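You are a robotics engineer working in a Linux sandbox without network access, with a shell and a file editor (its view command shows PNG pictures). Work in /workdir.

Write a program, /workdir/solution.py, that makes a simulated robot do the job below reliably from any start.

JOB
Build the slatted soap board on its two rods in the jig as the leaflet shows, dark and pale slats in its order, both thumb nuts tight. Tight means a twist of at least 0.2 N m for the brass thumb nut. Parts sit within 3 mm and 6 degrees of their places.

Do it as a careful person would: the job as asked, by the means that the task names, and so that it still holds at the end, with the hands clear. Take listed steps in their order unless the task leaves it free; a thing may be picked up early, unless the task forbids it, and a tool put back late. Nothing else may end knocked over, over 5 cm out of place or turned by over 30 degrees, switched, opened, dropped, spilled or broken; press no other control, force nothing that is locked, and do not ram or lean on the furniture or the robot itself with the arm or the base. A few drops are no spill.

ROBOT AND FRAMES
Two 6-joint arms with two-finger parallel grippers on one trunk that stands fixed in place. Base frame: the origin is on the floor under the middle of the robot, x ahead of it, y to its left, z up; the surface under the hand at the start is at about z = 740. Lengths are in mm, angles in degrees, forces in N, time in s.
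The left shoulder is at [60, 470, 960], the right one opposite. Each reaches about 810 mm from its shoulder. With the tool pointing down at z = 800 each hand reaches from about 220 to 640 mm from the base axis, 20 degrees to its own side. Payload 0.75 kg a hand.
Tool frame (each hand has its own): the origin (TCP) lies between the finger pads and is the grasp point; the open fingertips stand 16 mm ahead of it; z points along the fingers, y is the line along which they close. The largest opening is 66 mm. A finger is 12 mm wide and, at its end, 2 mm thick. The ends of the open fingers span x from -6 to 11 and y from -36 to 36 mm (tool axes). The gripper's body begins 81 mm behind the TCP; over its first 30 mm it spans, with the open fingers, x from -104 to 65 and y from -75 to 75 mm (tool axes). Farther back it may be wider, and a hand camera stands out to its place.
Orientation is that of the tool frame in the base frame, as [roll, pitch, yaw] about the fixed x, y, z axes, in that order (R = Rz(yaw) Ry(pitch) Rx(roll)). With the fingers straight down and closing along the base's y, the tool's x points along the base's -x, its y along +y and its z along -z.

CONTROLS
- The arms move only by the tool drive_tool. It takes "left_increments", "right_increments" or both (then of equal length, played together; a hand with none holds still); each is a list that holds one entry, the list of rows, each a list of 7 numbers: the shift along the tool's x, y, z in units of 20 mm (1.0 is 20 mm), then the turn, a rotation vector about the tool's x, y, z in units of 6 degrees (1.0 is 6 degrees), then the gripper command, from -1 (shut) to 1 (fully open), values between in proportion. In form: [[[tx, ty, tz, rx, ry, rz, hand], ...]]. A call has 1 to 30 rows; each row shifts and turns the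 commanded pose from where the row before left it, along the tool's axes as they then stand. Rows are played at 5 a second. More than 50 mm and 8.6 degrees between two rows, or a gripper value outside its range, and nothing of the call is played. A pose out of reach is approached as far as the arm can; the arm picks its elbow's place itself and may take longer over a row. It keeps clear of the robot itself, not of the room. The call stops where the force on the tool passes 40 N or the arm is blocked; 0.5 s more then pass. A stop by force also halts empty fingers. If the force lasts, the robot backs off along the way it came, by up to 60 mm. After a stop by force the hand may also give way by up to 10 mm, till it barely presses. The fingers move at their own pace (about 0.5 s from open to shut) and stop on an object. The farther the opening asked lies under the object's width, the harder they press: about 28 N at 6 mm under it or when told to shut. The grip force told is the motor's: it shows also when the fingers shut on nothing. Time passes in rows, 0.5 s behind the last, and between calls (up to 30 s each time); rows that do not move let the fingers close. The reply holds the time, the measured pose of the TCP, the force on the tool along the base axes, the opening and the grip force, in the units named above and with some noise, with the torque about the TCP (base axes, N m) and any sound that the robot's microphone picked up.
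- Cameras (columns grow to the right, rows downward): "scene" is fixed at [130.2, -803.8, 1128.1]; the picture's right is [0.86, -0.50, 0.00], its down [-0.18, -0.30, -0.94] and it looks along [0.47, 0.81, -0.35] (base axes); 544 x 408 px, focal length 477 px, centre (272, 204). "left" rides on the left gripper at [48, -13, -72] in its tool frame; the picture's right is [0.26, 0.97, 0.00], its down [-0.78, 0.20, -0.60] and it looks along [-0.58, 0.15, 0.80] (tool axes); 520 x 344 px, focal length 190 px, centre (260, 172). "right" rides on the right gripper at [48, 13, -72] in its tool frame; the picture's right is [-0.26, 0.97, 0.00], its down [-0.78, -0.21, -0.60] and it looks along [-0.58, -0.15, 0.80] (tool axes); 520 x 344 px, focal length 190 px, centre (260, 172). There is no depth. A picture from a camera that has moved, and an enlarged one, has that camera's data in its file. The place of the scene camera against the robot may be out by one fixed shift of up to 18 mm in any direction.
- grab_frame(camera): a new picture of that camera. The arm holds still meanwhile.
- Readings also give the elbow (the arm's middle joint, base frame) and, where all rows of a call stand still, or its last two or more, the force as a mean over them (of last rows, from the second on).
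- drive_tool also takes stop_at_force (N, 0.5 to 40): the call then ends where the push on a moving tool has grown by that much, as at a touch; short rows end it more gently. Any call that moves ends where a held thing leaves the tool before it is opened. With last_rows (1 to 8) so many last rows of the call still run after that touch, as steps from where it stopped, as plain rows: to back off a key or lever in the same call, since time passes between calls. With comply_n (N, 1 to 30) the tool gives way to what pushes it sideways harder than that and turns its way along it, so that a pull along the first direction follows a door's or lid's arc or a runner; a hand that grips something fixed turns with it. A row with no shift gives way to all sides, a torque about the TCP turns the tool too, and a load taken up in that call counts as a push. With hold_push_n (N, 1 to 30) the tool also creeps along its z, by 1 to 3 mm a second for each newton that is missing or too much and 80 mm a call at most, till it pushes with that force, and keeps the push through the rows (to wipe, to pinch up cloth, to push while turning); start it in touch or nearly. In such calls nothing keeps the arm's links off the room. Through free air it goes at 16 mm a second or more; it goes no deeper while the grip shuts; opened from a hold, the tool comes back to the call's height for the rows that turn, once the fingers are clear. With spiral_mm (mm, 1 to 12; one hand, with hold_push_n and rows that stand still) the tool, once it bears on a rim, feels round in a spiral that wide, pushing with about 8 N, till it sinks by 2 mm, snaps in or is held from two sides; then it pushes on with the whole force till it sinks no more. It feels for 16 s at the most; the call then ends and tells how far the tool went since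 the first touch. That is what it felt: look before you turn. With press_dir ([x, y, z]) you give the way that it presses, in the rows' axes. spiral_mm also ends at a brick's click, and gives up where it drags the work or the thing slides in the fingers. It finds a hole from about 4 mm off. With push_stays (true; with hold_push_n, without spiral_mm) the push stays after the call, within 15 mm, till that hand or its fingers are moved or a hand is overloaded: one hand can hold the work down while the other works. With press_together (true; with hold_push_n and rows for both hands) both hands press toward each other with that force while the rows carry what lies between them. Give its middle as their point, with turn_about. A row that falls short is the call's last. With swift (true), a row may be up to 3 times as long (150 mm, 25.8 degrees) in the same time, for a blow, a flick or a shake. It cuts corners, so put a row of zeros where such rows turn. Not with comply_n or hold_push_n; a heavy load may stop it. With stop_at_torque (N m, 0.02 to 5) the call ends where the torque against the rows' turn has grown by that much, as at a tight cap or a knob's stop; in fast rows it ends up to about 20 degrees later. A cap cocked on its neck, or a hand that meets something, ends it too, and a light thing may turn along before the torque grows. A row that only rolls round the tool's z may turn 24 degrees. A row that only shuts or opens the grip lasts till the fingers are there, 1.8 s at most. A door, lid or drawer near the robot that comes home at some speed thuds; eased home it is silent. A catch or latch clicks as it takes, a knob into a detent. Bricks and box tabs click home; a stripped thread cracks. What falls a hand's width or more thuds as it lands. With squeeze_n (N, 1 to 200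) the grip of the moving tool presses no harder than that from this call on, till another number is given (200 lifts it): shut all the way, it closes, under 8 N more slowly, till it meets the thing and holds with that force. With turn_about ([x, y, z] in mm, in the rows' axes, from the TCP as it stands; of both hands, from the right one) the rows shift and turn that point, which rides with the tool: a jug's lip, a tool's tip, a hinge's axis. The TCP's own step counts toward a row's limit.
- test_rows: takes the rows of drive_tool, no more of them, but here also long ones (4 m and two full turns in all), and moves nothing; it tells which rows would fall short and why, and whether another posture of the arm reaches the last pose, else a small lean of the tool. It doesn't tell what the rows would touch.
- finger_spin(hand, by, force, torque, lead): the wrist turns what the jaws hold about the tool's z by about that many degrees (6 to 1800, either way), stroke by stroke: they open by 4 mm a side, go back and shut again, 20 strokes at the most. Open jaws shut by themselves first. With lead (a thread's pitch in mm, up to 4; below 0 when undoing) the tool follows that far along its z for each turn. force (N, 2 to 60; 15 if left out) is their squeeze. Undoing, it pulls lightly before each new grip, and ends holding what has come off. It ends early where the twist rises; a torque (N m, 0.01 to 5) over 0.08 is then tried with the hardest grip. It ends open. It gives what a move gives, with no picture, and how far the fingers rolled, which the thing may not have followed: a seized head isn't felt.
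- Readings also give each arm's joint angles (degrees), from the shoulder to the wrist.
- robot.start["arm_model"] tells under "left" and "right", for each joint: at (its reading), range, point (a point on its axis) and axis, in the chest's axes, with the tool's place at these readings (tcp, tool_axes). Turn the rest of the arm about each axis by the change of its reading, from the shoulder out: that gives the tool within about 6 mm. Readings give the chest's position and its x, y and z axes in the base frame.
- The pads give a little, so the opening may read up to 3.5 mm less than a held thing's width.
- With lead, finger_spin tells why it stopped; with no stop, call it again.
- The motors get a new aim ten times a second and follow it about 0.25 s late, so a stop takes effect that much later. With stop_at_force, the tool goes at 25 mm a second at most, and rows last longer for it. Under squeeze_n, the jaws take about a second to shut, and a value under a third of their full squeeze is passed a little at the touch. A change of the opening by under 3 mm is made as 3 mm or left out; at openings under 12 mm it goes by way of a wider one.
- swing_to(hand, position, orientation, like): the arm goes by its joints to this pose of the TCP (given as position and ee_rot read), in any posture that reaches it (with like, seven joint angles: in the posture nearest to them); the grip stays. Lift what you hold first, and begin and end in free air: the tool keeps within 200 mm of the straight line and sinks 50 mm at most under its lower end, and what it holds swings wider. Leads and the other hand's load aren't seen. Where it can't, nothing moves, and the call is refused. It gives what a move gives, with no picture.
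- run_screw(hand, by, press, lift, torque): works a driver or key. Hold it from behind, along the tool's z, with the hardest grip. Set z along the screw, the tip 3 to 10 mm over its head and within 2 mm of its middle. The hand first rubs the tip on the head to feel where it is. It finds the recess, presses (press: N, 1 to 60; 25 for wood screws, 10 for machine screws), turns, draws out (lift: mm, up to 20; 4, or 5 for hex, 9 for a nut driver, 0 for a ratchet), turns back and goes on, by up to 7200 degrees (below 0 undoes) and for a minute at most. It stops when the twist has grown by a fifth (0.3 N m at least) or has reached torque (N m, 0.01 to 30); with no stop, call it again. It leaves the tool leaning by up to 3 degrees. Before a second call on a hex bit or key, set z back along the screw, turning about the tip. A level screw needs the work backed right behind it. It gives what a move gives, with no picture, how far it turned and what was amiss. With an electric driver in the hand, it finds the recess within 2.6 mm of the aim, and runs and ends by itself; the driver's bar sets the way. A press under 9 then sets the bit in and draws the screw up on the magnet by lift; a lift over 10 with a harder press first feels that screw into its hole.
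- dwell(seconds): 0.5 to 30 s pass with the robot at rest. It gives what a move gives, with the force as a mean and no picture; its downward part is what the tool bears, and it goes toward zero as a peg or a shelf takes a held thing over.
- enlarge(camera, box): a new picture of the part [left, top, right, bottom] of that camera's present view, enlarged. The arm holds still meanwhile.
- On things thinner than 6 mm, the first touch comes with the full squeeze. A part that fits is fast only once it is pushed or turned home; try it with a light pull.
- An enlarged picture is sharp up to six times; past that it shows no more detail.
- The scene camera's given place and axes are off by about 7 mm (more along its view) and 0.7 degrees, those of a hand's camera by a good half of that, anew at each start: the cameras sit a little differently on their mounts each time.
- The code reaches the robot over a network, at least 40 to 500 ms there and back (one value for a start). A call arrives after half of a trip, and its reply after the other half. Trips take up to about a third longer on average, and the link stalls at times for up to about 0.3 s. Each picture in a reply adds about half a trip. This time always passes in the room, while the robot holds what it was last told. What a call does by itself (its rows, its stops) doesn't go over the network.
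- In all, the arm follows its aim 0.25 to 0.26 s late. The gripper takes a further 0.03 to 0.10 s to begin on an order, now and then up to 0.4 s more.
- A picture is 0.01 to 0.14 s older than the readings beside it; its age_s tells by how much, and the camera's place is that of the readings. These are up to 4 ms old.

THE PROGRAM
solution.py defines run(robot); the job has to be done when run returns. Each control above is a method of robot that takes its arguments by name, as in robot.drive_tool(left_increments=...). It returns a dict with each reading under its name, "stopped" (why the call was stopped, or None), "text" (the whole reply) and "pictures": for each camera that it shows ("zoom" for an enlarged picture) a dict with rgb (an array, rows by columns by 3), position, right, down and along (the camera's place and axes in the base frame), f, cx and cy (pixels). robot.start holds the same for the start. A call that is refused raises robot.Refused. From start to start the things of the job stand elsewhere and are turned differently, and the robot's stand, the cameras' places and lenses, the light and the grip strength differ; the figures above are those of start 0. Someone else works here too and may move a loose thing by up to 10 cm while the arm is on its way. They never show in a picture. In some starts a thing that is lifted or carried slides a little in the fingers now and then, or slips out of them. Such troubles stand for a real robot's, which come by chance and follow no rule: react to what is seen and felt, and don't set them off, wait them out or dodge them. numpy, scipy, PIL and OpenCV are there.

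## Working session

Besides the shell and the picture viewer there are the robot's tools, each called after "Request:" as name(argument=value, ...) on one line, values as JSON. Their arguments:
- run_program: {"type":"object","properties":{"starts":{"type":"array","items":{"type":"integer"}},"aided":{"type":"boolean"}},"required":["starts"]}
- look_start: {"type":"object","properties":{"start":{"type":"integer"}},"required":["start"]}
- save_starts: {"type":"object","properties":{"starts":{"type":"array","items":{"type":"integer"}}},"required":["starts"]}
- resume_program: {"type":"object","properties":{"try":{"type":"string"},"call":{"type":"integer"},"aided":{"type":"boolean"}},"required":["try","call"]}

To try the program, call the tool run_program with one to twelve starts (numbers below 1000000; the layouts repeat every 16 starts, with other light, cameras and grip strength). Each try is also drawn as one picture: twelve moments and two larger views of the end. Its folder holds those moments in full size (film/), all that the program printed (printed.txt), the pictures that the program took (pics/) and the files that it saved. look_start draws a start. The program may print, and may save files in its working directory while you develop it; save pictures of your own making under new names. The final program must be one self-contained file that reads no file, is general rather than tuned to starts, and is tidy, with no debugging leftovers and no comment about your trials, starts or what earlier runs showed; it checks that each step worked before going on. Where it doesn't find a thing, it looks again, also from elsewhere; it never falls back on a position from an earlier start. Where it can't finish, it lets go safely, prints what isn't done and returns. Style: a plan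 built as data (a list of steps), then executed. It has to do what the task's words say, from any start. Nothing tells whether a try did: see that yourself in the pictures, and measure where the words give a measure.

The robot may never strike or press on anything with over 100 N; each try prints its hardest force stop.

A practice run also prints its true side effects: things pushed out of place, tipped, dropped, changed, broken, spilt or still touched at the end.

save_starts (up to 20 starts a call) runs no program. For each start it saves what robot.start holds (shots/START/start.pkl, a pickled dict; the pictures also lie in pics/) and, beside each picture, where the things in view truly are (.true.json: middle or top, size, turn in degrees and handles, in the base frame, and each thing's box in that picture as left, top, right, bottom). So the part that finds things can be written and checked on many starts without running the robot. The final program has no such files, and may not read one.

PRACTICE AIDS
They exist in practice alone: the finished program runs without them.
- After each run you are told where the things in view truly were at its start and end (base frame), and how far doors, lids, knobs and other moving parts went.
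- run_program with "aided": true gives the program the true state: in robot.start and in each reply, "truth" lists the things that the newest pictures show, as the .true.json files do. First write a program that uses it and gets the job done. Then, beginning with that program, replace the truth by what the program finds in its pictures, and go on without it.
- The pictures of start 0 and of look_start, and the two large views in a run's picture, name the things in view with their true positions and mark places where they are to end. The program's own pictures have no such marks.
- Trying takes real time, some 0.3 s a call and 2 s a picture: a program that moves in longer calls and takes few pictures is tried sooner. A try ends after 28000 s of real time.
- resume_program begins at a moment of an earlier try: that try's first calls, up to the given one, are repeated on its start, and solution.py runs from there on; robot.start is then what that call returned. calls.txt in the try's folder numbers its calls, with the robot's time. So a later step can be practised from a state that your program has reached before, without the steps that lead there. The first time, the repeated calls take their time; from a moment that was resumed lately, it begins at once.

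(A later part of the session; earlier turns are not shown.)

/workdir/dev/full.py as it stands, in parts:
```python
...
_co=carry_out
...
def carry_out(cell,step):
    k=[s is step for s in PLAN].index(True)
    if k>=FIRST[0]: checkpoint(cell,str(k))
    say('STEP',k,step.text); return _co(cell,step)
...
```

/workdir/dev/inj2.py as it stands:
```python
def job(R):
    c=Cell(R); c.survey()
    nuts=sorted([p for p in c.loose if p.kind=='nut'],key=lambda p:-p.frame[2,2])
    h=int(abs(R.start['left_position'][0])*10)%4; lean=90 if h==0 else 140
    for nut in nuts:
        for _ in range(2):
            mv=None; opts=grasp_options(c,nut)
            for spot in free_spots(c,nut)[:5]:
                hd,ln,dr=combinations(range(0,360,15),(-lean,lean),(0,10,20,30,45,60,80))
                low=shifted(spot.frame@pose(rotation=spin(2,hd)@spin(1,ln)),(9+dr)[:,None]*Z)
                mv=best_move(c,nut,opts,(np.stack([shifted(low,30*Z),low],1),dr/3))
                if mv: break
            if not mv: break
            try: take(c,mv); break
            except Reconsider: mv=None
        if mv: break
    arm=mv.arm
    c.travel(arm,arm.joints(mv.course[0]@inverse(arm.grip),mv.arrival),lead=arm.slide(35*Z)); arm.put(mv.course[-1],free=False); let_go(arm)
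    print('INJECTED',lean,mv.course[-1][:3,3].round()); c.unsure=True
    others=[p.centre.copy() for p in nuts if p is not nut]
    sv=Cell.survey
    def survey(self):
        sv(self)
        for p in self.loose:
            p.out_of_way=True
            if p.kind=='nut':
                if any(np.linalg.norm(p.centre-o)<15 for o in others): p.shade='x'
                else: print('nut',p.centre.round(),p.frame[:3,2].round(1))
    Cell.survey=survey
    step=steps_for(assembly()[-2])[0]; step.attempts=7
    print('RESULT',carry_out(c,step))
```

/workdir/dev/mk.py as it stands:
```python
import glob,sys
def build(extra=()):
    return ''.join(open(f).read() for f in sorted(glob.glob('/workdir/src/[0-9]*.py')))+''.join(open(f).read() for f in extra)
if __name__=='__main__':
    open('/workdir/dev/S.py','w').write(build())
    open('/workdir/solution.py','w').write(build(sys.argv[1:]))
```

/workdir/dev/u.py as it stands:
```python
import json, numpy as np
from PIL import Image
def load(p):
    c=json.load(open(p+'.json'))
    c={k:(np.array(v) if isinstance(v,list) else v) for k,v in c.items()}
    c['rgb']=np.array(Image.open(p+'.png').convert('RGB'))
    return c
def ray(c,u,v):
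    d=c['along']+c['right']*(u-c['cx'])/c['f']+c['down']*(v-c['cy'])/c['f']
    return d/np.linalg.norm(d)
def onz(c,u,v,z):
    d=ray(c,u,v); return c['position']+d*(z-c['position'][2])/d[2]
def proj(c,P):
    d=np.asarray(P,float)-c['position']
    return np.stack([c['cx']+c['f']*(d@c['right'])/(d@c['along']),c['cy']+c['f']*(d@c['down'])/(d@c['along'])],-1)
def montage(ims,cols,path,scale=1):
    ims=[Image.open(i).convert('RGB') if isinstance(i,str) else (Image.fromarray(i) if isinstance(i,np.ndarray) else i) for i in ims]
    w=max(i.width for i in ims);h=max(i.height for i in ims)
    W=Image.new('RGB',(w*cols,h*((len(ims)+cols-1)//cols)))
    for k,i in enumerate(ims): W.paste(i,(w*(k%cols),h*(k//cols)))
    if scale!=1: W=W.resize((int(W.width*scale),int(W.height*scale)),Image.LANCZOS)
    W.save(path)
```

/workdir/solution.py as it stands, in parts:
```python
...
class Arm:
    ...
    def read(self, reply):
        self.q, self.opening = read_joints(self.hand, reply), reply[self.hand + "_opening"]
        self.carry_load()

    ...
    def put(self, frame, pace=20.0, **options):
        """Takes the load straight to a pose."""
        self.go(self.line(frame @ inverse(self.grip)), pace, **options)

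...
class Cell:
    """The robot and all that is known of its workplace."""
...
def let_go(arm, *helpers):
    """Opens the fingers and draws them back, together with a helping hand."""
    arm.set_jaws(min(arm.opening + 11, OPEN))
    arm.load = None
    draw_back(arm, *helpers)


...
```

View /workdir/dev/m.png

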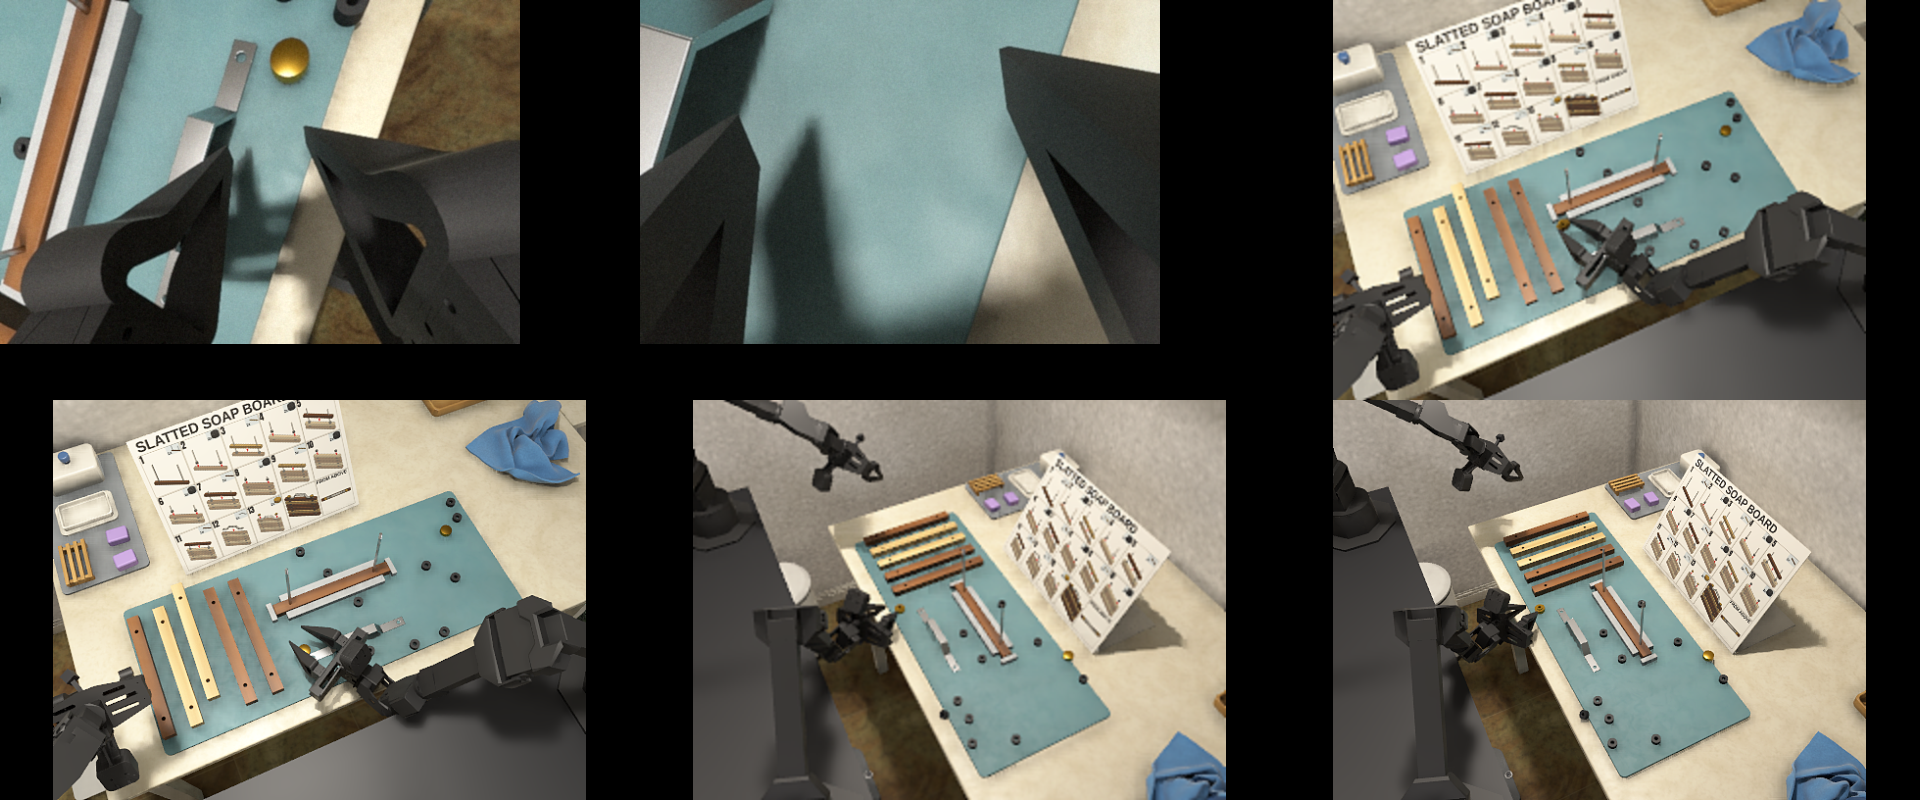

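```bash
cd /workdir/dev; python3 - <<'E'
s=open('inj2.py').read()
s=s.replace("carry_out(c,step))","_co(c,step))")
s=s.replace("""    c=Cell(R); c.survey()
    nuts=""","""    c=Cell(R)
    try: inject(R,c)
    except Missing: inject(R,c)
def inject(R,c):
    c.survey()
    nuts=""")
s=s.replace("arm.put(mv.course[-1],free=False); let_go(arm)","arm.put(mv.course[-1],free=False)\n    with suppress(Trouble): let_go(arm)")
open('inj2.py','w').write(s)
E
python3 mk.py logrobot.py full.py inj2.py; cd ..; python3 -c "
import ast;ast.parse(open('solution.py').read())"; tail -38 solution.py | head -12
```

```text
    R.save(); pickle.dump((BAND,PICS),open('band.pkl','wb')); pickle.dump(FITS,open('fits.pkl','wb')); open('log.txt','w').write('\n'.join(LOG)+'\n')

def job(R):
    c=Cell(R)
    try: inject(R,c)
    except Missing: inject(R,c)
def inject(R,c):
    c.survey()
    nuts=sorted([p for p in c.loose if p.kind=='nut'],key=lambda p:-p.frame[2,2])
    h=int(abs(R.start['left_position'][0])*10)%4; lean=90 if h==0 else 140
    for nut in nuts:
        for _ in range(2):
```

Request:
run_program(starts=[1,8,11,4])

```text
start 1: the program ran to its end; ended at 123 s after 72 calls; force stops 0; side effects: none; picture: runs/032_start1/film.png
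truly, at the start (base frame, mm): slat spacer middle [431.0, -138.0, 753.0], turned 19.0 degrees; slat spacer middle [401.0, -352.0, 753.0], turned 76.0 degrees; pale ash slat middle [485.0, 200.0, 757.0], turned 179.0 degrees; slat spacer middle [574.0, -438.0, 753.0], turned 25.0 degrees; slat spacer middle [590.0, -73.0, 753.0], turned 46.0 degrees; dark teak slat middle [448.0, 85.0, 757.0], turned 0.0 degrees; slat spacer middle [324.0, -113.0, 753.0], turned -175.0 degrees; slat spacer middle [301.0, -270.0, 753.0], turned 130.0 degrees; dark teak slat middle [448.0, 301.0, 757.0], turned 0.0 degrees; slat spacer middle [518.0, -107.0, 753.0], turned -10.0 degrees; slat spacer middle [532.0, -431.0, 753.0], turned 95.0 degrees; pale ash slat middle [448.0, 247.0, 757.0], turned 0.0 degrees; slat spacer middle [301.0, -202.0, 753.0], turned -87.0 degrees; slat spacer middle [451.0, -309.0, 753.0], turned -159.0 degrees; dark teak slat middle [448.0, 139.0, 757.0], turned 0.0 degrees; steel hanging handle middle [358.0, -100.0, 763.0], turned -90.0 degrees
truly, at the end (base frame, mm): slat spacer middle [431.0, -138.0, 753.0], turned 19.0 degrees; slat spacer middle [401.0, -352.0, 753.0], turned 76.0 degrees; pale ash slat middle [485.0, 200.0, 757.0], turned 179.0 degrees; slat spacer middle [574.0, -438.0, 753.0], turned 25.0 degrees; slat spacer middle [590.0, -73.0, 753.0], turned 46.0 degrees; dark teak slat middle [448.0, 85.0, 757.0], turned 0.0 degrees; slat spacer middle [324.0, -113.0, 753.0], turned -175.0 degrees; slat spacer middle [301.0, -270.0, 753.0], turned 130.0 degrees; dark teak slat middle [448.0, 301.0, 757.0], turned 0.0 degrees; slat spacer middle [518.0, -107.0, 753.0], turned -10.0 degrees; slat spacer middle [532.0, -431.0, 753.0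], turned 95.0 degrees; pale ash slat middle [448.0, 247.0, 757.0], turned 0.0 degrees; slat spacer middle [301.0, -202.0, 753.0], turned -87.0 degrees; slat spacer middle [451.0, -309.0, 753.0], turned -159.0 degrees; dark teak slat middle [448.0, 139.0, 757.0], turned 0.0 degrees; steel hanging handle middle [358.0, -100.0, 763.0], turned -90.0 degrees
66 INJECTED 140 [-60. 130. 824.]
96 nut [-103.  105.  755.] [-0. -0.  1.]
122 RESULT True

start 8: the program ran to its end; ended at 288 s after 159 calls; force stops 0; side effects: none; picture: runs/032_start8/film.png
truly, at the start (base frame, mm): slat spacer middle [524.0, -205.0, 753.0], turned -51.0 degrees; slat spacer middle [382.0, -297.0, 750.0], turned -176.0 degrees; pale ash slat middle [548.0, 193.0, 757.0], turned 0.0 degrees; slat spacer middle [425.0, -332.0, 753.0], turned -40.0 degrees; slat spacer middle [666.0, -222.0, 753.0], turned 9.0 degrees; dark teak slat middle [548.0, 85.0, 757.0], turned 0.0 degrees; slat spacer middle [701.0, -359.0, 753.0], turned -148.0 degrees; slat spacer middle [423.0, -281.0, 753.0], turned -39.0 degrees; dark teak slat middle [548.0, 301.0, 757.0], turned 0.0 degrees; slat spacer middle [649.0, -77.0, 753.0], turned 89.0 degrees; slat spacer middle [490.0, -419.0, 753.0], turned 29.0 degrees; pale ash slat middle [548.0, 247.0, 757.0], turned 0.0 degrees; slat spacer middle [405.0, -386.0, 753.0], turned 80.0 degrees; slat spacer middle [520.0, -117.0, 753.0], turned -94.0 degrees; dark teak slat middle [548.0, 139.0, 757.0], turned 0.0 degrees; steel hanging handle middle [458.0, -100.0, 763.0], turned -90.0 degrees
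truly, at the end (base frame, mm): slat spacer middle [524.0, -205.0, 753.0], turned -51.0 degrees; slat spacer middle [383.0, -297.0, 750.0], turned -176.0 degrees; pale ash slat middle [548.0, 193.0, 757.0], turned 0.0 degrees; slat spacer middle [425.0, -332.0, 753.0], turned -40.0 degrees; slat spacer middle [690.0, -246.0, 753.0], turned -18.0 degrees; dark teak slat middle [548.0, 85.0, 757.0], turned 0.0 degrees; slat spacer middle [701.0, -359.0, 753.0], turned -148.0 degrees; slat spacer middle [423.0, -281.0, 753.0], turned -39.0 degrees; dark teak slat middle [548.0, 301.0, 757.0], turned 0.0 degrees; slat spacer middle [649.0, -77.0, 753.0], turned 89.0 degrees; slat spacer middle [490.0, -419.0, 753.0], turned 29.0 degrees; pale ash slat middle [548.0, 247.0, 757.0], turned 0.0 degrees; slat spacer middle [405.0, -386.0, 753.0], turned 80.0 degrees; slat spacer middle [520.0, -117.0, 753.0], turned -94.0 degrees; dark teak slat middle [548.0, 139.0, 757.0], turned 0.0 degrees; steel hanging handle middle [458.0, -100.0, 763.0], turned -90.0 degrees
62 INJECTED 140 [-160.  130.  764.]
88 nut [-168.  125.  754.] [-0. -0.  1.]
124 put a thumb nut on the right rod: the nut has not come to its place
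150 nut [147. -95. 745.] [ 0. -0.  1.]
162 put a thumb nut on the right rod: the nut lies otherwise
162 put a thumb nut on the right rod: no nut is to be had
192 nut [147. -96. 745.] [0. 0. 1.]
192 put a thumb nut on the right rod: no nut is to be had
225 nut [147. -95. 746.] [ 0. -0.  1.]
240 put a thumb nut on the right rod: the nut lies otherwise
240 put a thumb nut on the right rod: no nut is to be had
270 nut [147. -95. 745.] [ 0. -0.  1.]
287 put a thumb nut on the right rod: the nut lies otherwise
287 RESULT False
287 call 63 heard: thud

start 11: the program ran to its end; ended at 318 s after 142 calls; force stops 0; side effects: none; picture: runs/032_start11/film.png
truly, at the start (base frame, mm): slat spacer middle [433.0, 21.0, 753.0], turned -102.0 degrees; slat spacer middle [589.0, -323.0, 753.0], turned -56.0 degrees; pale ash slat middle [448.0, 293.0, 757.0], turned 0.0 degrees; slat spacer middle [520.0, -357.0, 753.0], turned -91.0 degrees; slat spacer middle [520.0, -71.0, 753.0], turned -41.0 degrees; dark teak slat middle [448.0, 185.0, 757.0], turned 0.0 degrees; slat spacer middle [355.0, -294.0, 753.0], turned 84.0 degrees; slat spacer middle [291.0, -220.0, 753.0], turned -86.0 degrees; dark teak slat middle [417.0, 428.0, 756.0], turned 10.0 degrees; slat spacer middle [431.0, -113.0, 753.0], turned -27.0 degrees; slat spacer middle [276.0, -27.0, 749.0], turned -87.0 degrees; pale ash slat middle [448.0, 347.0, 757.0], turned 0.0 degrees; slat spacer middle [303.0, -265.0, 753.0], turned 8.0 degrees; slat spacer middle [465.0, -168.0, 753.0], turned -176.0 degrees; dark teak slat middle [448.0, 239.0, 757.0], turned 0.0 degrees; steel hanging handle middle [347.0, 12.0, 763.0], turned 103.0 degrees
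truly, at the end (base frame, mm): slat spacer middle [433.0, 21.0, 753.0], turned -102.0 degrees; slat spacer middle [589.0, -323.0, 753.0], turned -56.0 degrees; pale ash slat middle [448.0, 293.0, 757.0], turned 0.0 degrees; slat spacer middle [520.0, -357.0, 753.0], turned -91.0 degrees; slat spacer middle [520.0, -71.0, 753.0], turned -41.0 degrees; dark teak slat middle [448.0, 185.0, 757.0], turned 0.0 degrees; slat spacer middle [355.0, -294.0, 753.0], turned 84.0 degrees; slat spacer middle [291.0, -220.0, 753.0], turned -86.0 degrees; dark teak slat middle [417.0, 428.0, 756.0], turned 10.0 degrees; slat spacer middle [431.0, -113.0, 753.0], turned -27.0 degrees; slat spacer middle [276.0, -27.0, 749.0], turned -87.0 degrees; pale ash slat middle [448.0, 347.0, 757.0], turned 0.0 degrees; slat spacer middle [303.0, -265.0, 753.0], turned 8.0 degrees; slat spacer middle [465.0, -168.0, 753.0], turned -176.0 degrees; dark teak slat middle [448.0, 239.0, 757.0], turned 0.0 degrees; steel hanging handle middle [340.0, 10.0, 757.0], turned 103.0 degrees
85 INJECTED 140 [-85.  55. 824.]
130 nut [-115.   15.  757.] [ 0. -0.  1.]
130 put a thumb nut on the right rod: no nut is to be had
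169 nut [-113.   15.  754.] [-0. -0.  1.]
317 RESULT True

start 4: the program ran to its end; ended at 66 s after 39 calls; force stops 0; side effects: none; picture: runs/032_start4/film.png
truly, at the start (base frame, mm): slat spacer middle [342.0, -300.0, 753.0], turned 157.0 degrees; slat spacer middle [614.0, -326.0, 750.0], turned 46.0 degrees; pale ash slat middle [448.0, 143.0, 757.0], turned 0.0 degrees; slat spacer middle [475.0, -441.0, 753.0], turned 157.0 degrees; slat spacer middle [585.0, -155.0, 753.0], turned -41.0 degrees; dark teak slat middle [445.0, 20.0, 757.0], turned -177.0 degrees; slat spacer middle [356.0, -433.0, 753.0], turned 53.0 degrees; slat spacer middle [318.0, -465.0, 753.0], turned 99.0 degrees; dark teak slat middle [448.0, 251.0, 757.0], turned 0.0 degrees; slat spacer middle [571.0, -351.0, 753.0], turned 141.0 degrees; slat spacer middle [306.0, -374.0, 753.0], turned 144.0 degrees; pale ash slat middle [448.0, 197.0, 757.0], turned 0.0 degrees; slat spacer middle [295.0, -291.0, 753.0], turned -104.0 degrees; slat spacer middle [519.0, -127.0, 753.0], turned 24.0 degrees; dark teak slat middle [448.0, 89.0, 757.0], turned 0.0 degrees; steel hanging handle middle [358.0, -150.0, 763.0], turned -90.0 degrees
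truly, at the end (base frame, mm): slat spacer middle [342.0, -300.0, 753.0], turned 157.0 degrees; slat spacer middle [614.0, -326.0, 750.0], turned 46.0 degrees; pale ash slat middle [448.0, 143.0, 757.0], turned 0.0 degrees; slat spacer middle [475.0, -441.0, 753.0], turned 157.0 degrees; slat spacer middle [585.0, -155.0, 753.0], turned -41.0 degrees; dark teak slat middle [445.0, 20.0, 757.0], turned -177.0 degrees; slat spacer middle [356.0, -433.0, 753.0], turned 53.0 degrees; slat spacer middle [318.0, -465.0, 753.0], turned 99.0 degrees; dark teak slat middle [448.0, 251.0, 757.0], turned 0.0 degrees; slat spacer middle [571.0, -351.0, 753.0], turned 141.0 degrees; slat spacer middle [306.0, -374.0, 753.0], turned 144.0 degrees; pale ash slat middle [448.0, 197.0, 757.0], turned 0.0 degrees; slat spacer middle [295.0, -291.0, 753.0], turned -104.0 degrees; slat spacer middle [519.0, -127.0, 753.0], turned 24.0 degrees; dark teak slat middle [448.0, 89.0, 757.0], turned 0.0 degrees; steel hanging handle middle [358.0, -150.0, 763.0], turned -90.0 degrees
63 INJECTED 90 [-160.    5.  764.]
63 put a thumb nut on the right rod: swing_to was refused: it found no way there; nothing moved
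63 put a thumb nut on the right rod: swing_to was refused: it found no way there; nothing moved
63 put a thumb nut on the right rod: swing_to was refused: it found no way there; nothing moved
63 put a thumb nut on the right rod: swing_to was refused: it found no way there; nothing moved
63 put a thumb nut on the right rod: swing_to was refused: it found no way there; nothing moved
63 put a thumb nut on the right rod: swing_to was refused: it found no way there; nothing moved
63 put a thumb nut on the right rod: swing_to was refused: it found no way there; nothing moved
63 RESULT False
```

```bash
cd /workdir/runs; for n in 8 4 11; do echo "== $n"; grep -v survey 032_start$n/log.txt | cut -c1-170 | head -48; done; cd ../dev; python3 - <<'E'
import u,glob,os,pickle
from PIL import Image,ImageDraw
ims=[]
for n in (8,11):
    fs=[f for f in sorted(glob.glob(f'/workdir/runs/032_start{n}/pics/*zoom.png'),key=lambda f:int(os.path.basename(f).split('_')[0]))]
    for f in (fs[1:] if n==8 else fs[1:4]):
        im=Image.open(f).convert('RGB').resize((520,344)); ImageDraw.Draw(im).text((4,4),f'{n} '+os.path.basename(f),fill=(255,0,0)); ims.append(im)
ims.append(Image.open(sorted(glob.glob('/workdir/runs/032_start4/film/*.png'))[-1]).convert('RGB').resize((520,344)))
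u.montage(ims[:12] if len(ims)<=12 else ims[:11]+ims[-1:],3,'m.png')
E
```

```text
== 8
13 #4   swing left [ -45.   24.   76. -100.   10.  -59.] [ -45.   24.   77. -103.  -10.  -58.]
30 #16   swing right [ 30.  -9. 127.  63.  10. 125.] [ 30.  -9. 126.  66. -10. 123.]
36 #21 take nut right [-173.  -85.  755.] tilt 66 cost 3.5
45 #24   close fit nut 0.93 [-173.7  -85.1  755. ] lean 0
49 #26   settle 2 [0.2 0.5 0. ]
50 #27   held 24.8 [-0.8  0.4  0.4]
62 #32 !! INJECTED 140 [-160.  130.  764.]
66 #33   swing right [ 32.  22. 103.  20. -10. -96.] [ 31.  21. 103.  17.  10. -97.]
88 #49 !! nut [-168.  125.  754.] [-0. -0.  1.]
88 #49 take nut right [-168.  125.  754.] tilt 38 cost 0.3
96 #52   close fit nut 0.57 [-168.4  124.6  755.4] lean 0
101 #54   settle 2 [-0.7 -0.6 -0.8]
102 #55   held 24.6 [-0.7 -0.6  1.7]
105 #58   pin right [ 0.2 -0.3]
105 #58   grip nut 0.65 [ 0.2 -0.1 -0.9] [-0.1  0.2  0. ] holes [[-23.9, -2.5, 6.7]]
108 #59   settle 1 [-0.9 -0.  -1.5]
110 #61   grip nut 0.74 [ 0.   0.1 -0.3] [-0.1  0.1 -0. ] holes [[1.2, -0.2, -1.5]]
112 #62   twist 0.0 [33]  open 24.6 off [ 1.9 -0.9  1.1]
115 #66   rests nut False 0.08 [[-3.4, -0.6, -0.9]]
120 #67   swing right [ 27.  42.  48. -92.  10. -87.] [ 26.  42.  48. -92. -10. -88.]
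124 #71   rests nut False 0.09 [[0.1, 0.1, 0.5]]
124 #71 !! put a thumb nut on the right rod: the nut has not come to its place
141 #81   swing right [ 12.  -8. 126. -85. -10. -96.] [ 13.  -8. 127. -84.  10. -96.]
150 #88 !! nut [147. -95. 745.] [ 0. -0.  1.]
150 #88 take nut right [147. -95. 745.] tilt -50 cost 13.7
162 #92   close fit nut 0.74 [146.9 -95.1 748.8] lean 179
162 #92 !! put a thumb nut on the right rod: the nut lies otherwise
162 #92 !! put a thumb nut on the right rod: no nut is to be had
186 #105   swing right [ 29. -10. 128.  62.  10. 125.] [ 30.  -9. 127.  65. -10. 123.]
192 #110 !! nut [147. -96. 745.] [0. 0. 1.]
192 #110 !! put a thumb nut on the right rod: no nut is to be had
200 #111   swing right [ 11.  17.  89.  81. -10. 100.] [ 10.  16.  90.  80.  10. 101.]
216 #122   swing right [ 24.  -5. 123.  77.  10. 110.] [ 25.  -5. 124.  79. -10. 108.]
225 #129 !! nut [147. -95. 746.] [ 0. -0.  1.]
225 #129 take nut right [147. -95. 746.] tilt -50 cost 15.0
235 #131   swing right [ 31.  45.  50.  62. -10.  22.] [30. 46. 50. 58. 10. 22.]
240 #135   close fit nut 0.77 [147.  -95.3 748.8] lean 179
240 #135 !! put a thumb nut on the right rod: the nut lies otherwise
240 #135 !! put a thumb nut on the right rod: no nut is to be had
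264 #148   swing right [ 24. -12. 130.  74.  10. 111.] [ 25. -11. 129.  76. -10. 110.]
270 #153 !! nut [147. -95. 745.] [ 0. -0.  1.]
270 #153 take nut right [147. -95. 745.] tilt -50 cost 14.9
282 #155   swing right [ 29.  42.  56.  70. -10.  21.] [29. 42. 56. 65. 10. 23.]
287 #159   close fit nut 0.75 [146.7 -95.4 748.9] lean 179
287 #159 !! put a thumb nut on the right rod: the nut lies otherwise
287 #159 !! RESULT False
287 #159 !! call 63 heard: thud
== 4
13 #4   swing left [-51.  24.  80. -98.  10. -69.] [ -51.   23.   82. -101.  -10.  -67.]
28 #14   swing right [ 19. -20. 139.  75.  10. 103.] [ 20. -21. 139.  73. -10. 107.]
37 #21 take nut right [-167.  -32.  755.] tilt 38 cost 0.1
47 #25   close fit nut 0.96 [-166.9  -33.6  754.5] lean 0
50 #26   settle 1 [ 0.4 -0.8 -1.4]
50 #27   held 25.0 [ 0.3 -1.8 -0.3]
63 #32 !! INJECTED 90 [-160.    5.  764.]
63 #33 !! put a thumb nut on the right rod: swing_to was refused: it found no way there; nothing moved
63 #34 !! put a thumb nut on the right rod: swing_to was refused: it found no way there; nothing moved
63 #35 !! put a thumb nut on the right rod: swing_to was refused: it found no way there; nothing moved
63 #36 !! put a thumb nut on the right rod: swing_to was refused: it found no way there; nothing moved
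63 #37 !! put a thumb nut on the right rod: swing_to was refused: it found no way there; nothing moved
63 #38 !! put a thumb nut on the right rod: swing_to was refused: it found no way there; nothing moved
63 #39 !! put a thumb nut on the right rod: swing_to was refused: it found no way there; nothing moved
63 #39 !! RESULT False
== 11
6 #2   swing right [ 30.  -5. 111.  99.  10.  51.] [ 30.  -5. 112.  99. -10.  54.]
18 #6   swing left [ -39.    4.  107. -105.   10.  -58.] [ -38.    4.  108. -107.  -10.  -57.]
44 #21 take nut right [  36. -313.  755.] tilt 50 cost 23.3
54 #22   swing right [ 32.  32.  65. 108. -10.  61.] [ 31.  31.  66. 105.  10.  63.]
60 #26   close fit nut 0.92 [  35.2 -310.8  754.8] lean 0
67 #29   settle 2 [-0.2 -0.3 -0.1]
68 #30   held 24.9 [-0.5  1.8 -0.7]
73 #31   swing right [37. 28. 94. 35. 10. 16.] [ 38.  27.  94.  35. -10.  13.]
85 #36 !! INJECTED 140 [-85.  55. 824.]
89 #37   swing right [ 40.  11. 120.  -9. -10. -75.] [ 39.  10. 120. -10.  10. -77.]
130 #57 !! nut [-115.   15.  757.] [ 0. -0.  1.]
130 #57 !! put a thumb nut on the right rod: no nut is to be had
169 #72 !! nut [-113.   15.  754.] [-0. -0.  1.]
169 #72 take nut left [-113.   15.  754.] tilt 18 cost 7.1
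191 #75   swing left [ -33.    3.  111. -107.  -10.  -65.] [ -33.    4.  110. -103.   10.  -67.]
198 #79   close fit nut 0.71 [-113.8   13.8  754.6] lean 0
208 #82   settle 2 [-0.3 -0.4  2.2]
209 #83   held 24.9 [-0.6 -1.4  0.2]
209 #83   shift to [-85.  55. 759.]
214 #84   swing left [-57.  42.  68. -98.  10. -74.] [ -57.   41.   69. -101.  -10.  -73.]
220 #88   grip nut 0.92 [ 0.4 -0.1  0.6] [ 0.6 -0.9  0. ] holes [[-83.6, -40.8, -131.9]]
228 #93   close fit nut 0.92 [-86.   52.1 754.2] lean 1
228 #93 take nut right [-86.  52. 754.] tilt 34 cost 0.4
238 #96   swing right [  27.    2.  104.  -61.    9. -121.] [  27.    3.  102.  -63.  -10. -120.]
245 #100   close fit nut 1.00 [-86.5  53.6 754.6] lean 0
250 #102   settle 2 [-0.6  0.1  1.1]
252 #103   held 24.5 [-0.5  1.4  0.3]
255 #104   swing right [  48.   31.   80.  -73.  -10. -110.] [  48.   30.   81.  -71.   10. -111.]
260 #108   pin right [0.2 0.1]
260 #108   grip nut 0.99 [-0.1 -0.2  0.8] [ 0.7 -2.3  0. ] holes [[-21.5, -6.8, 11.9]]
267 #111   settle 3 [ 0.1 -1.1  0.1]
269 #113   grip nut 0.98 [ 0.  -0.1  0.1] [ 0.3 -1.1  0. ] holes [[2.1, -0.3, -0.2]]
278 #117   settle 3 [-0.9  0.2 -2.1]
280 #119   grip nut 1.00 [ 0.1  0.  -0. ] [ 0.2 -1.  -0. ] holes [[2.6, -0.5, -0.3]]
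286 #122   settle 2 [-0.4  0.3 -1.6]
288 #124   grip nut 1.00 [0. 0. 0.] [ 0.2 -0.8 -0. ] holes [[3.2, -0.5, 0.0]]
294 #127   settle 2 [-0.1  0.5 -0.5]
296 #129   grip nut 1.00 [ 0.   0.  -0.1] [ 0.3 -0.5 -0. ] holes [[2.7, -0.4, 0.0]]
301 #131   settle 1 [0.1 0.9 0.7]
303 #133   grip nut 1.00 [ 0.  0. -0.] [ 0.3 -0.6 -0. ] holes [[2.1, -0.7, -0.4]]
308 #135   settle 1 [0.1 0.5 1.8]
310 #137   grip nut 0.98 [-0.  0.  0.] [ 0.1  0.2 -0. ] holes [[1.2, -0.6, -0.7]]
313 #138   twist 0.0 [21]  open 24.5 off [ 0.8 -1.1  2. ]
317 #142   rests nut True 0.81 [[0.3, -1.0, -0.6]]
317 #142 !! RESULT True
```

View /workdir/dev/m.png

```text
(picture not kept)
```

```bash
cd /workdir; sed -n 1,184p src/50_arm.py; sed -n 225,299p src/50_arm.py
```

```text
# ---------------------------------------------------------------------------------------------
# Moving an arm

OPEN = 66.0
PINCH = np.array([3.7, 0.0, 16.0])      # between the middles of the fingertips, tool frame
BENT = 10.0                             # rows cannot steer a wrist that is straighter than this


class Arm:
    """One arm.  Its joints stick within a band about their command, which every move allows for."""

    SAG = np.array([0.0, 0.135, 0.18, 0.6, 0.0, 0.0])       # degrees for each N m
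    FRICTION = np.array([0.15, 0.3, 0.28, 0.17, 0.1, 0.12]) # half of the band
    LOADED = np.array([0.0, 0.07, 0.0, 0.0, 0.0, 0.0])      # and its growth for each N m
    SCATTER = np.array([0.05, 0.1, 0.12, 0.25, 0.2, 0.25])  # of where a joint comes to rest

    def __init__(self, cell, hand):
        self.cell, self.hand, self.calibration = cell, hand, cell.calibration
        self.q, self.opening, self.asked_opening = np.zeros(6), OPEN, OPEN
        self.command, self.aimed = None, None   # the commanded joints, where known, and tool pose
        self.load, self.grip = None, None       # the held part and its pose in the tool's frame
        self.band = np.column_stack([np.zeros(6), self.FRICTION])
        self.band_cover = np.tile(np.diag([0.2, 0.15]) ** 2, (6, 1, 1))

    def read(self, reply):
        self.q, self.opening = read_joints(self.hand, reply), reply[self.hand + "_opening"]
        self.carry_load()

    def carry_load(self):
        if self.load:
            self.load.frame = self.tool() @ self.grip

    def tool(self, q=None):
        return self.calibration.tool(self.hand, self.q if q is None else q)

    def joints(self, tool, like=None):
        """Postures for tool poses, with the wrist bent like in a given one, else the handier way."""
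        return self.calibration.joints(self.hand, tool, self.q if like is None else like, like is not None)

    def aim(self, q, way=0.0):
        """The command that brings the joints to q when they move in the given senses."""
        torque = gravity_torque(self.hand, q)
        return (q - self.SAG * torque - self.band[:, 0]
                + (self.band[:, 1] + self.LOADED * np.abs(torque)) * way)

    def learn_band(self, goal, way):
        """Corrects the band of each joint that has just moved by how far it missed its goal."""
        self.band_cover += np.diag([0.04, 0.025]) ** 2
        for j in np.flatnonzero(way):
            slope, cover = np.array([1.0, -way[j]]), self.band_cover[j]
            gain = cover @ slope / (slope @ cover @ slope + self.SCATTER[j] ** 2)
            self.band[j] += gain * np.clip(self.q[j] - goal[j], -1.0, 1.0)
            self.band_cover[j] = cover - np.outer(gain, slope @ cover)

    def swing(self, q):
        """Takes the joints straight to a near posture, if need be through a straight wrist."""
        command, self.command = self.aim(q), None
        tool = forward(self.hand, command)
        angles = Rotation.from_matrix(tool[:3, :3]).as_euler("xyz", degrees=True)
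        reply = self.cell.call("swing_to", hand=self.hand, position=tool[:3, 3].tolist(),
                               orientation=angles.tolist(),
                               like=np.insert(command * JOINT_SIGN[self.hand], 2, 0.0).tolist())
        if reply["stopped"] or np.abs(self.q - q).max() > 15:
            raise Trouble(f"the {self.hand} arm did not take its posture")
        self.command, self.aimed = command, tool

    def row_to(self, tool):
        """The row of drive_tool that leads the command to a tool pose, as finely as the robot takes it."""
        step = inverse(self.aimed) @ tool
        shift, turning = step[:3, 3].round(1), turn_of(step[:3, :3]).round(2)
        shift *= np.abs(shift).max() > 0.15
        self.aimed = self.aimed @ pose(shift, turn(turning))
        return [*map(float, np.r_[shift / 20, turning / 6, np.clip(self.asked_opening / 33 - 1, -1, 1)])]

    def rows(self, commands, openings):
        """The rows that play joint commands, one for each where it is short enough."""
        rows = []
        for command, self.asked_opening in zip(commands, openings):
            for parts in range(1, 200):
                tools = forward(self.hand, np.linspace(self.command, command, parts + 1))
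                steps = inverse(tools[:-1]) @ tools[1:]
                if (np.linalg.norm(steps[:, :3, 3], axis=1).max() < 48
                        and np.linalg.norm(turn_of(steps[:, :3, :3]), axis=1).max() < 8.4):
                    break
            rows, self.command = rows + [self.row_to(tool) for tool in tools[1:]], command
        return rows

    def play(self, commands, openings, **options):
        return drive({self: self.rows(commands, openings)}, **options)

    def lengths(self, path):
        """The way along a path to each of its postures, with turns counted as mm too."""
        tools = forward(self.hand, path)
        turns = np.linalg.norm(turn_of(np.swapaxes(tools[:-1, :3, :3], 1, 2) @ tools[1:, :3, :3]), axis=1)
        steps = np.max([np.linalg.norm(np.diff(tools[:, :3, 3], axis=0), axis=1), 5.5 * turns,
                        3.0 * np.abs(np.diff(path, axis=0)).max(1)], axis=0)
        return np.r_[0, np.cumsum(steps + 1e-6)]

    def paced(self, path, count):
        """So many postures on the way through a path, one a row, slower at both ends."""
        path = np.vstack([self.q, path])
        along = self.lengths(path)
        speed = np.minimum(np.minimum(np.arange(count), np.arange(count)[::-1]) + 1.0, 2.0)
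        stations = np.cumsum(speed) / speed.sum() * along[-1]
        return np.column_stack([np.interp(stations, along, joint) for joint in path.T])

    def row_count(self, path, pace):
        """How many rows a path takes at up to pace mm a row."""
        length = self.lengths(np.vstack([self.q, path]))[-1]
        return int(np.ceil(length / pace + (0.9 if length > pace / 2 else 0)))

    def steer(self, postures):
        """Commands that lead through postures, and the senses in which the joints last move."""
        if self.command is None:
            self.swing(self.q)
        turning, way, commands = self.q, np.zeros(6), []
        for q in postures:
            way = np.where(np.abs(q - turning) > 0.04, np.sign(q - turning), way)
            turning = np.where((np.abs(q - turning) > 0.04) | (way * (q - turning) > 0), q, turning)
            commands.append(self.aim(q, way))
        return commands, way

    def line(self, goal, start=None):
        """Postures on the straight way to a tool pose, from a posture or from the present one."""
        near = self.q if start is None else start
        start = self.tool(near)
        step = np.r_[goal[:3, 3] - start[:3, 3], turn_of(goal[:3, :3] @ start[:3, :3].T)]
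        count = int(np.linalg.norm(step[:3]) / 6 + np.linalg.norm(step[3:]) / 3) + 1
        tools = np.array([nudged(start, step * (k + 1) / count) for k in range(count)])
        path = self.joints(tools, near)
        if joint_rooms(path).min() < -7 or np.abs(np.diff([near, *path], axis=0)).max() > 25:
            raise Trouble(f"the {self.hand} arm does not reach that far")
        return path

    def slide(self, offset):
        """Postures that shift the tool along an offset, as far as the arm can."""
        path = self.joints(pose(np.linspace(0, 1, 9)[1:, None] * offset) @ self.tool(), self.q)
        return np.vstack([self.q, path[np.cumprod(joint_rooms(path).min(1) > -7) > 0]])

    def climbs(self, q):
        """Ways to leave a posture: as it is and, where the arm can, straight up a bit or over the rods."""
        tool = self.tool(q)
        paths = [self.joints(pose(np.linspace(0, rise, 10)[:, None] * Z) @ tool, q)
                 for rise in (60, ROD_TOP + 45 - tool[2, 3]) if rise >= 60]
        return [q[None]] + [path for path in paths if np.isfinite(effort(path))]

    def go(self, path, pace=20.0, **options):
        follow({self: path}, pace, **options)

    def put(self, frame, pace=20.0, **options):
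        """Takes the load straight to a pose."""
        self.go(self.line(frame @ inverse(self.grip)), pace, **options)

    def settle(self, goal, point, tolerance, tries=3, **options):
        """Goes to a tool pose, and again until a point in the tool's frame is near enough."""
        for _ in range(tries):
            self.go(self.line(goal), **options)
            miss = carry(self.tool(), point) - carry(goal, point)
            if np.hypot(miss[0], miss[1]) < tolerance and abs(miss[2]) < 1.5 * tolerance + 0.5:
                break

    def set_jaws(self, opening):
        """Opens or shuts the fingers with the arm at rest."""
        self.play(self.steer([self.q])[0], [opening])


def drive(plans, **options):
    """Plays the rows of one arm or of both; returns why the robot stopped, if it did."""
    count, cell = max(map(len, plans.values())), next(iter(plans)).cell
    plans = {arm: rows + [[0.0] * 6 + rows[-1][6:]] * (count - len(rows)) for arm, rows in plans.items()}
    for first in range(0, count, 30):
        reply = cell.call("drive_tool", **options, **{
            arm.hand + "_increments": [rows[first:first + 30]] for arm, rows in plans.items()})
        astray = "out of reach" in reply["text"] or first + 30 >= count and any(
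            np.abs(arm.q - arm.command).max() > 15 for arm in plans)
        if reply["stopped"] or astray:
            for arm in plans:
                arm.command = None
            return reply["stopped"] or "it did not follow its rows"
    return None


            rows += [beads(upper[2:].mean(0), lower[2:].mean(0), 1.5 * k, 5 + 4 * k)]
    return np.vstack(rows)


def part_spheres(part):
    """Spheres that stand for a held part, in its own frame."""
    if part.kind == "slat":
        return np.vstack([beads([-122, y, 0], [122, y, 0], 9, 9) for y in (-3.5, 3.5)])
    if part.kind == "handle":
        return np.vstack([beads([a[0], y, a[1] - 1], [b[0], y, b[1] - 1], 2, 6) for y in (-7, 7)
                          for a, b in zip(HANDLE_LINE, HANDLE_LINE[1:])])
    radius, half = ROUND[part.kind]
    return np.column_stack([edge_ring(0 * Z, radius - half, ANY, ANY, 8)[:, :3], np.full(8, half)])


def upright_box(low, high):
    return pose((np.array(low, float) + high) / 2), (np.array(high, float) - low) / 2


def distances(points, radii, boxes, far=30.0):
    """For each set of spheres, the least distance to any of the boxes, if it is not far."""
    least = np.full(len(points), far)
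    if not len(points):
        return least
    low, high = (points - radii[:, None]).min(0) - far, (points + radii[:, None]).max(0) + far
    for frame, half in boxes:
        extent = np.abs(frame[:3, :3]) @ half
        near = np.all((frame[:3, 3] + extent > low) & (frame[:3, 3] - extent < high), 1)
        if near.any():
            x, y, z = np.moveaxis(np.abs((points[:, near] - frame[:3, 3]) @ frame[:3, :3]) - half, -1, 0)
            gap = (np.sqrt(sum(np.maximum(beyond, 0) ** 2 for beyond in (x, y, z)))
                   + np.minimum(np.maximum(np.maximum(x, y), z), 0))
            least = np.minimum(least, (gap - radii[near]).min(1))
    return least


def effort(q):
    """How awkward rows of postures are: near a joint's limit, a straight wrist or a stretched elbow.

    It is infinite for a row that the arm cannot follow.
    """
    rooms, steps = joint_rooms(q), np.abs(np.diff(q, axis=-2, prepend=q[..., :1, :])).max(-1)
    tight = np.maximum(1 - rooms / [15, 10, 22, 25, 18, 20], 0) ** 2 @ [1, 1, 3, 1, 2, 1]
    return np.where((rooms.min((-1, -2)) > 0) & (steps.max(-1) < 60),
                    tight.max(-1) + steps.sum(-1) / 200, np.inf)


def arch(start, goal, lift):
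    """Postures from one to another, with the shoulder raised by some degrees on the way."""
    share = np.linspace(0, 1, int(np.abs(goal - start).max() / 2.5) + 8)[:, None]
    if not lift:
        return start + (goal - start) * share
    path = start + (goal - start) * np.clip((share - 0.14) / 0.72, 0, 1)
    top = max(min(start[1], goal[1]) - lift + 8, JOINT_LOW[1])
    raised = np.clip(path[:, 1] - lift, JOINT_LOW[1], top)
    path[:, 1] += np.clip(np.minimum(share, 1 - share)[:, 0] / 0.28, 0, 1) * (raised - path[:, 1])
    return path


def kept_bent(path):
    """The path with the wrist bent, save for one straight posture wherever it changes sides."""
    path = path.copy()
    path[:, 4] = np.copysign(np.maximum(np.abs(path[:, 4]), BENT), path[:, 4])
    flips = np.flatnonzero(np.diff(np.sign(path[:, 4])))
    return np.insert(path, flips + 1, path[flips] * [1, 1, 1, 1, 0, 1], 0)


def detours(start, goal, count=120):
    """Paths from one posture to another by way of two chance ones near them."""
    chance = np.random.default_rng(2)
    for _ in range(count):
        aside = chance.normal([0, -8, 0, 0, 0, 0], [7, 5, 8, 10, 10, 10], (2, 6))
        first, second = np.clip([start, goal] + aside, JOINT_LOW, JOINT_HIGH)
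        yield np.vstack([arch(start, first, 0), arch(first, second, chance.choice([0, 12, 25])),
                         arch(second, goal, 0)])
```

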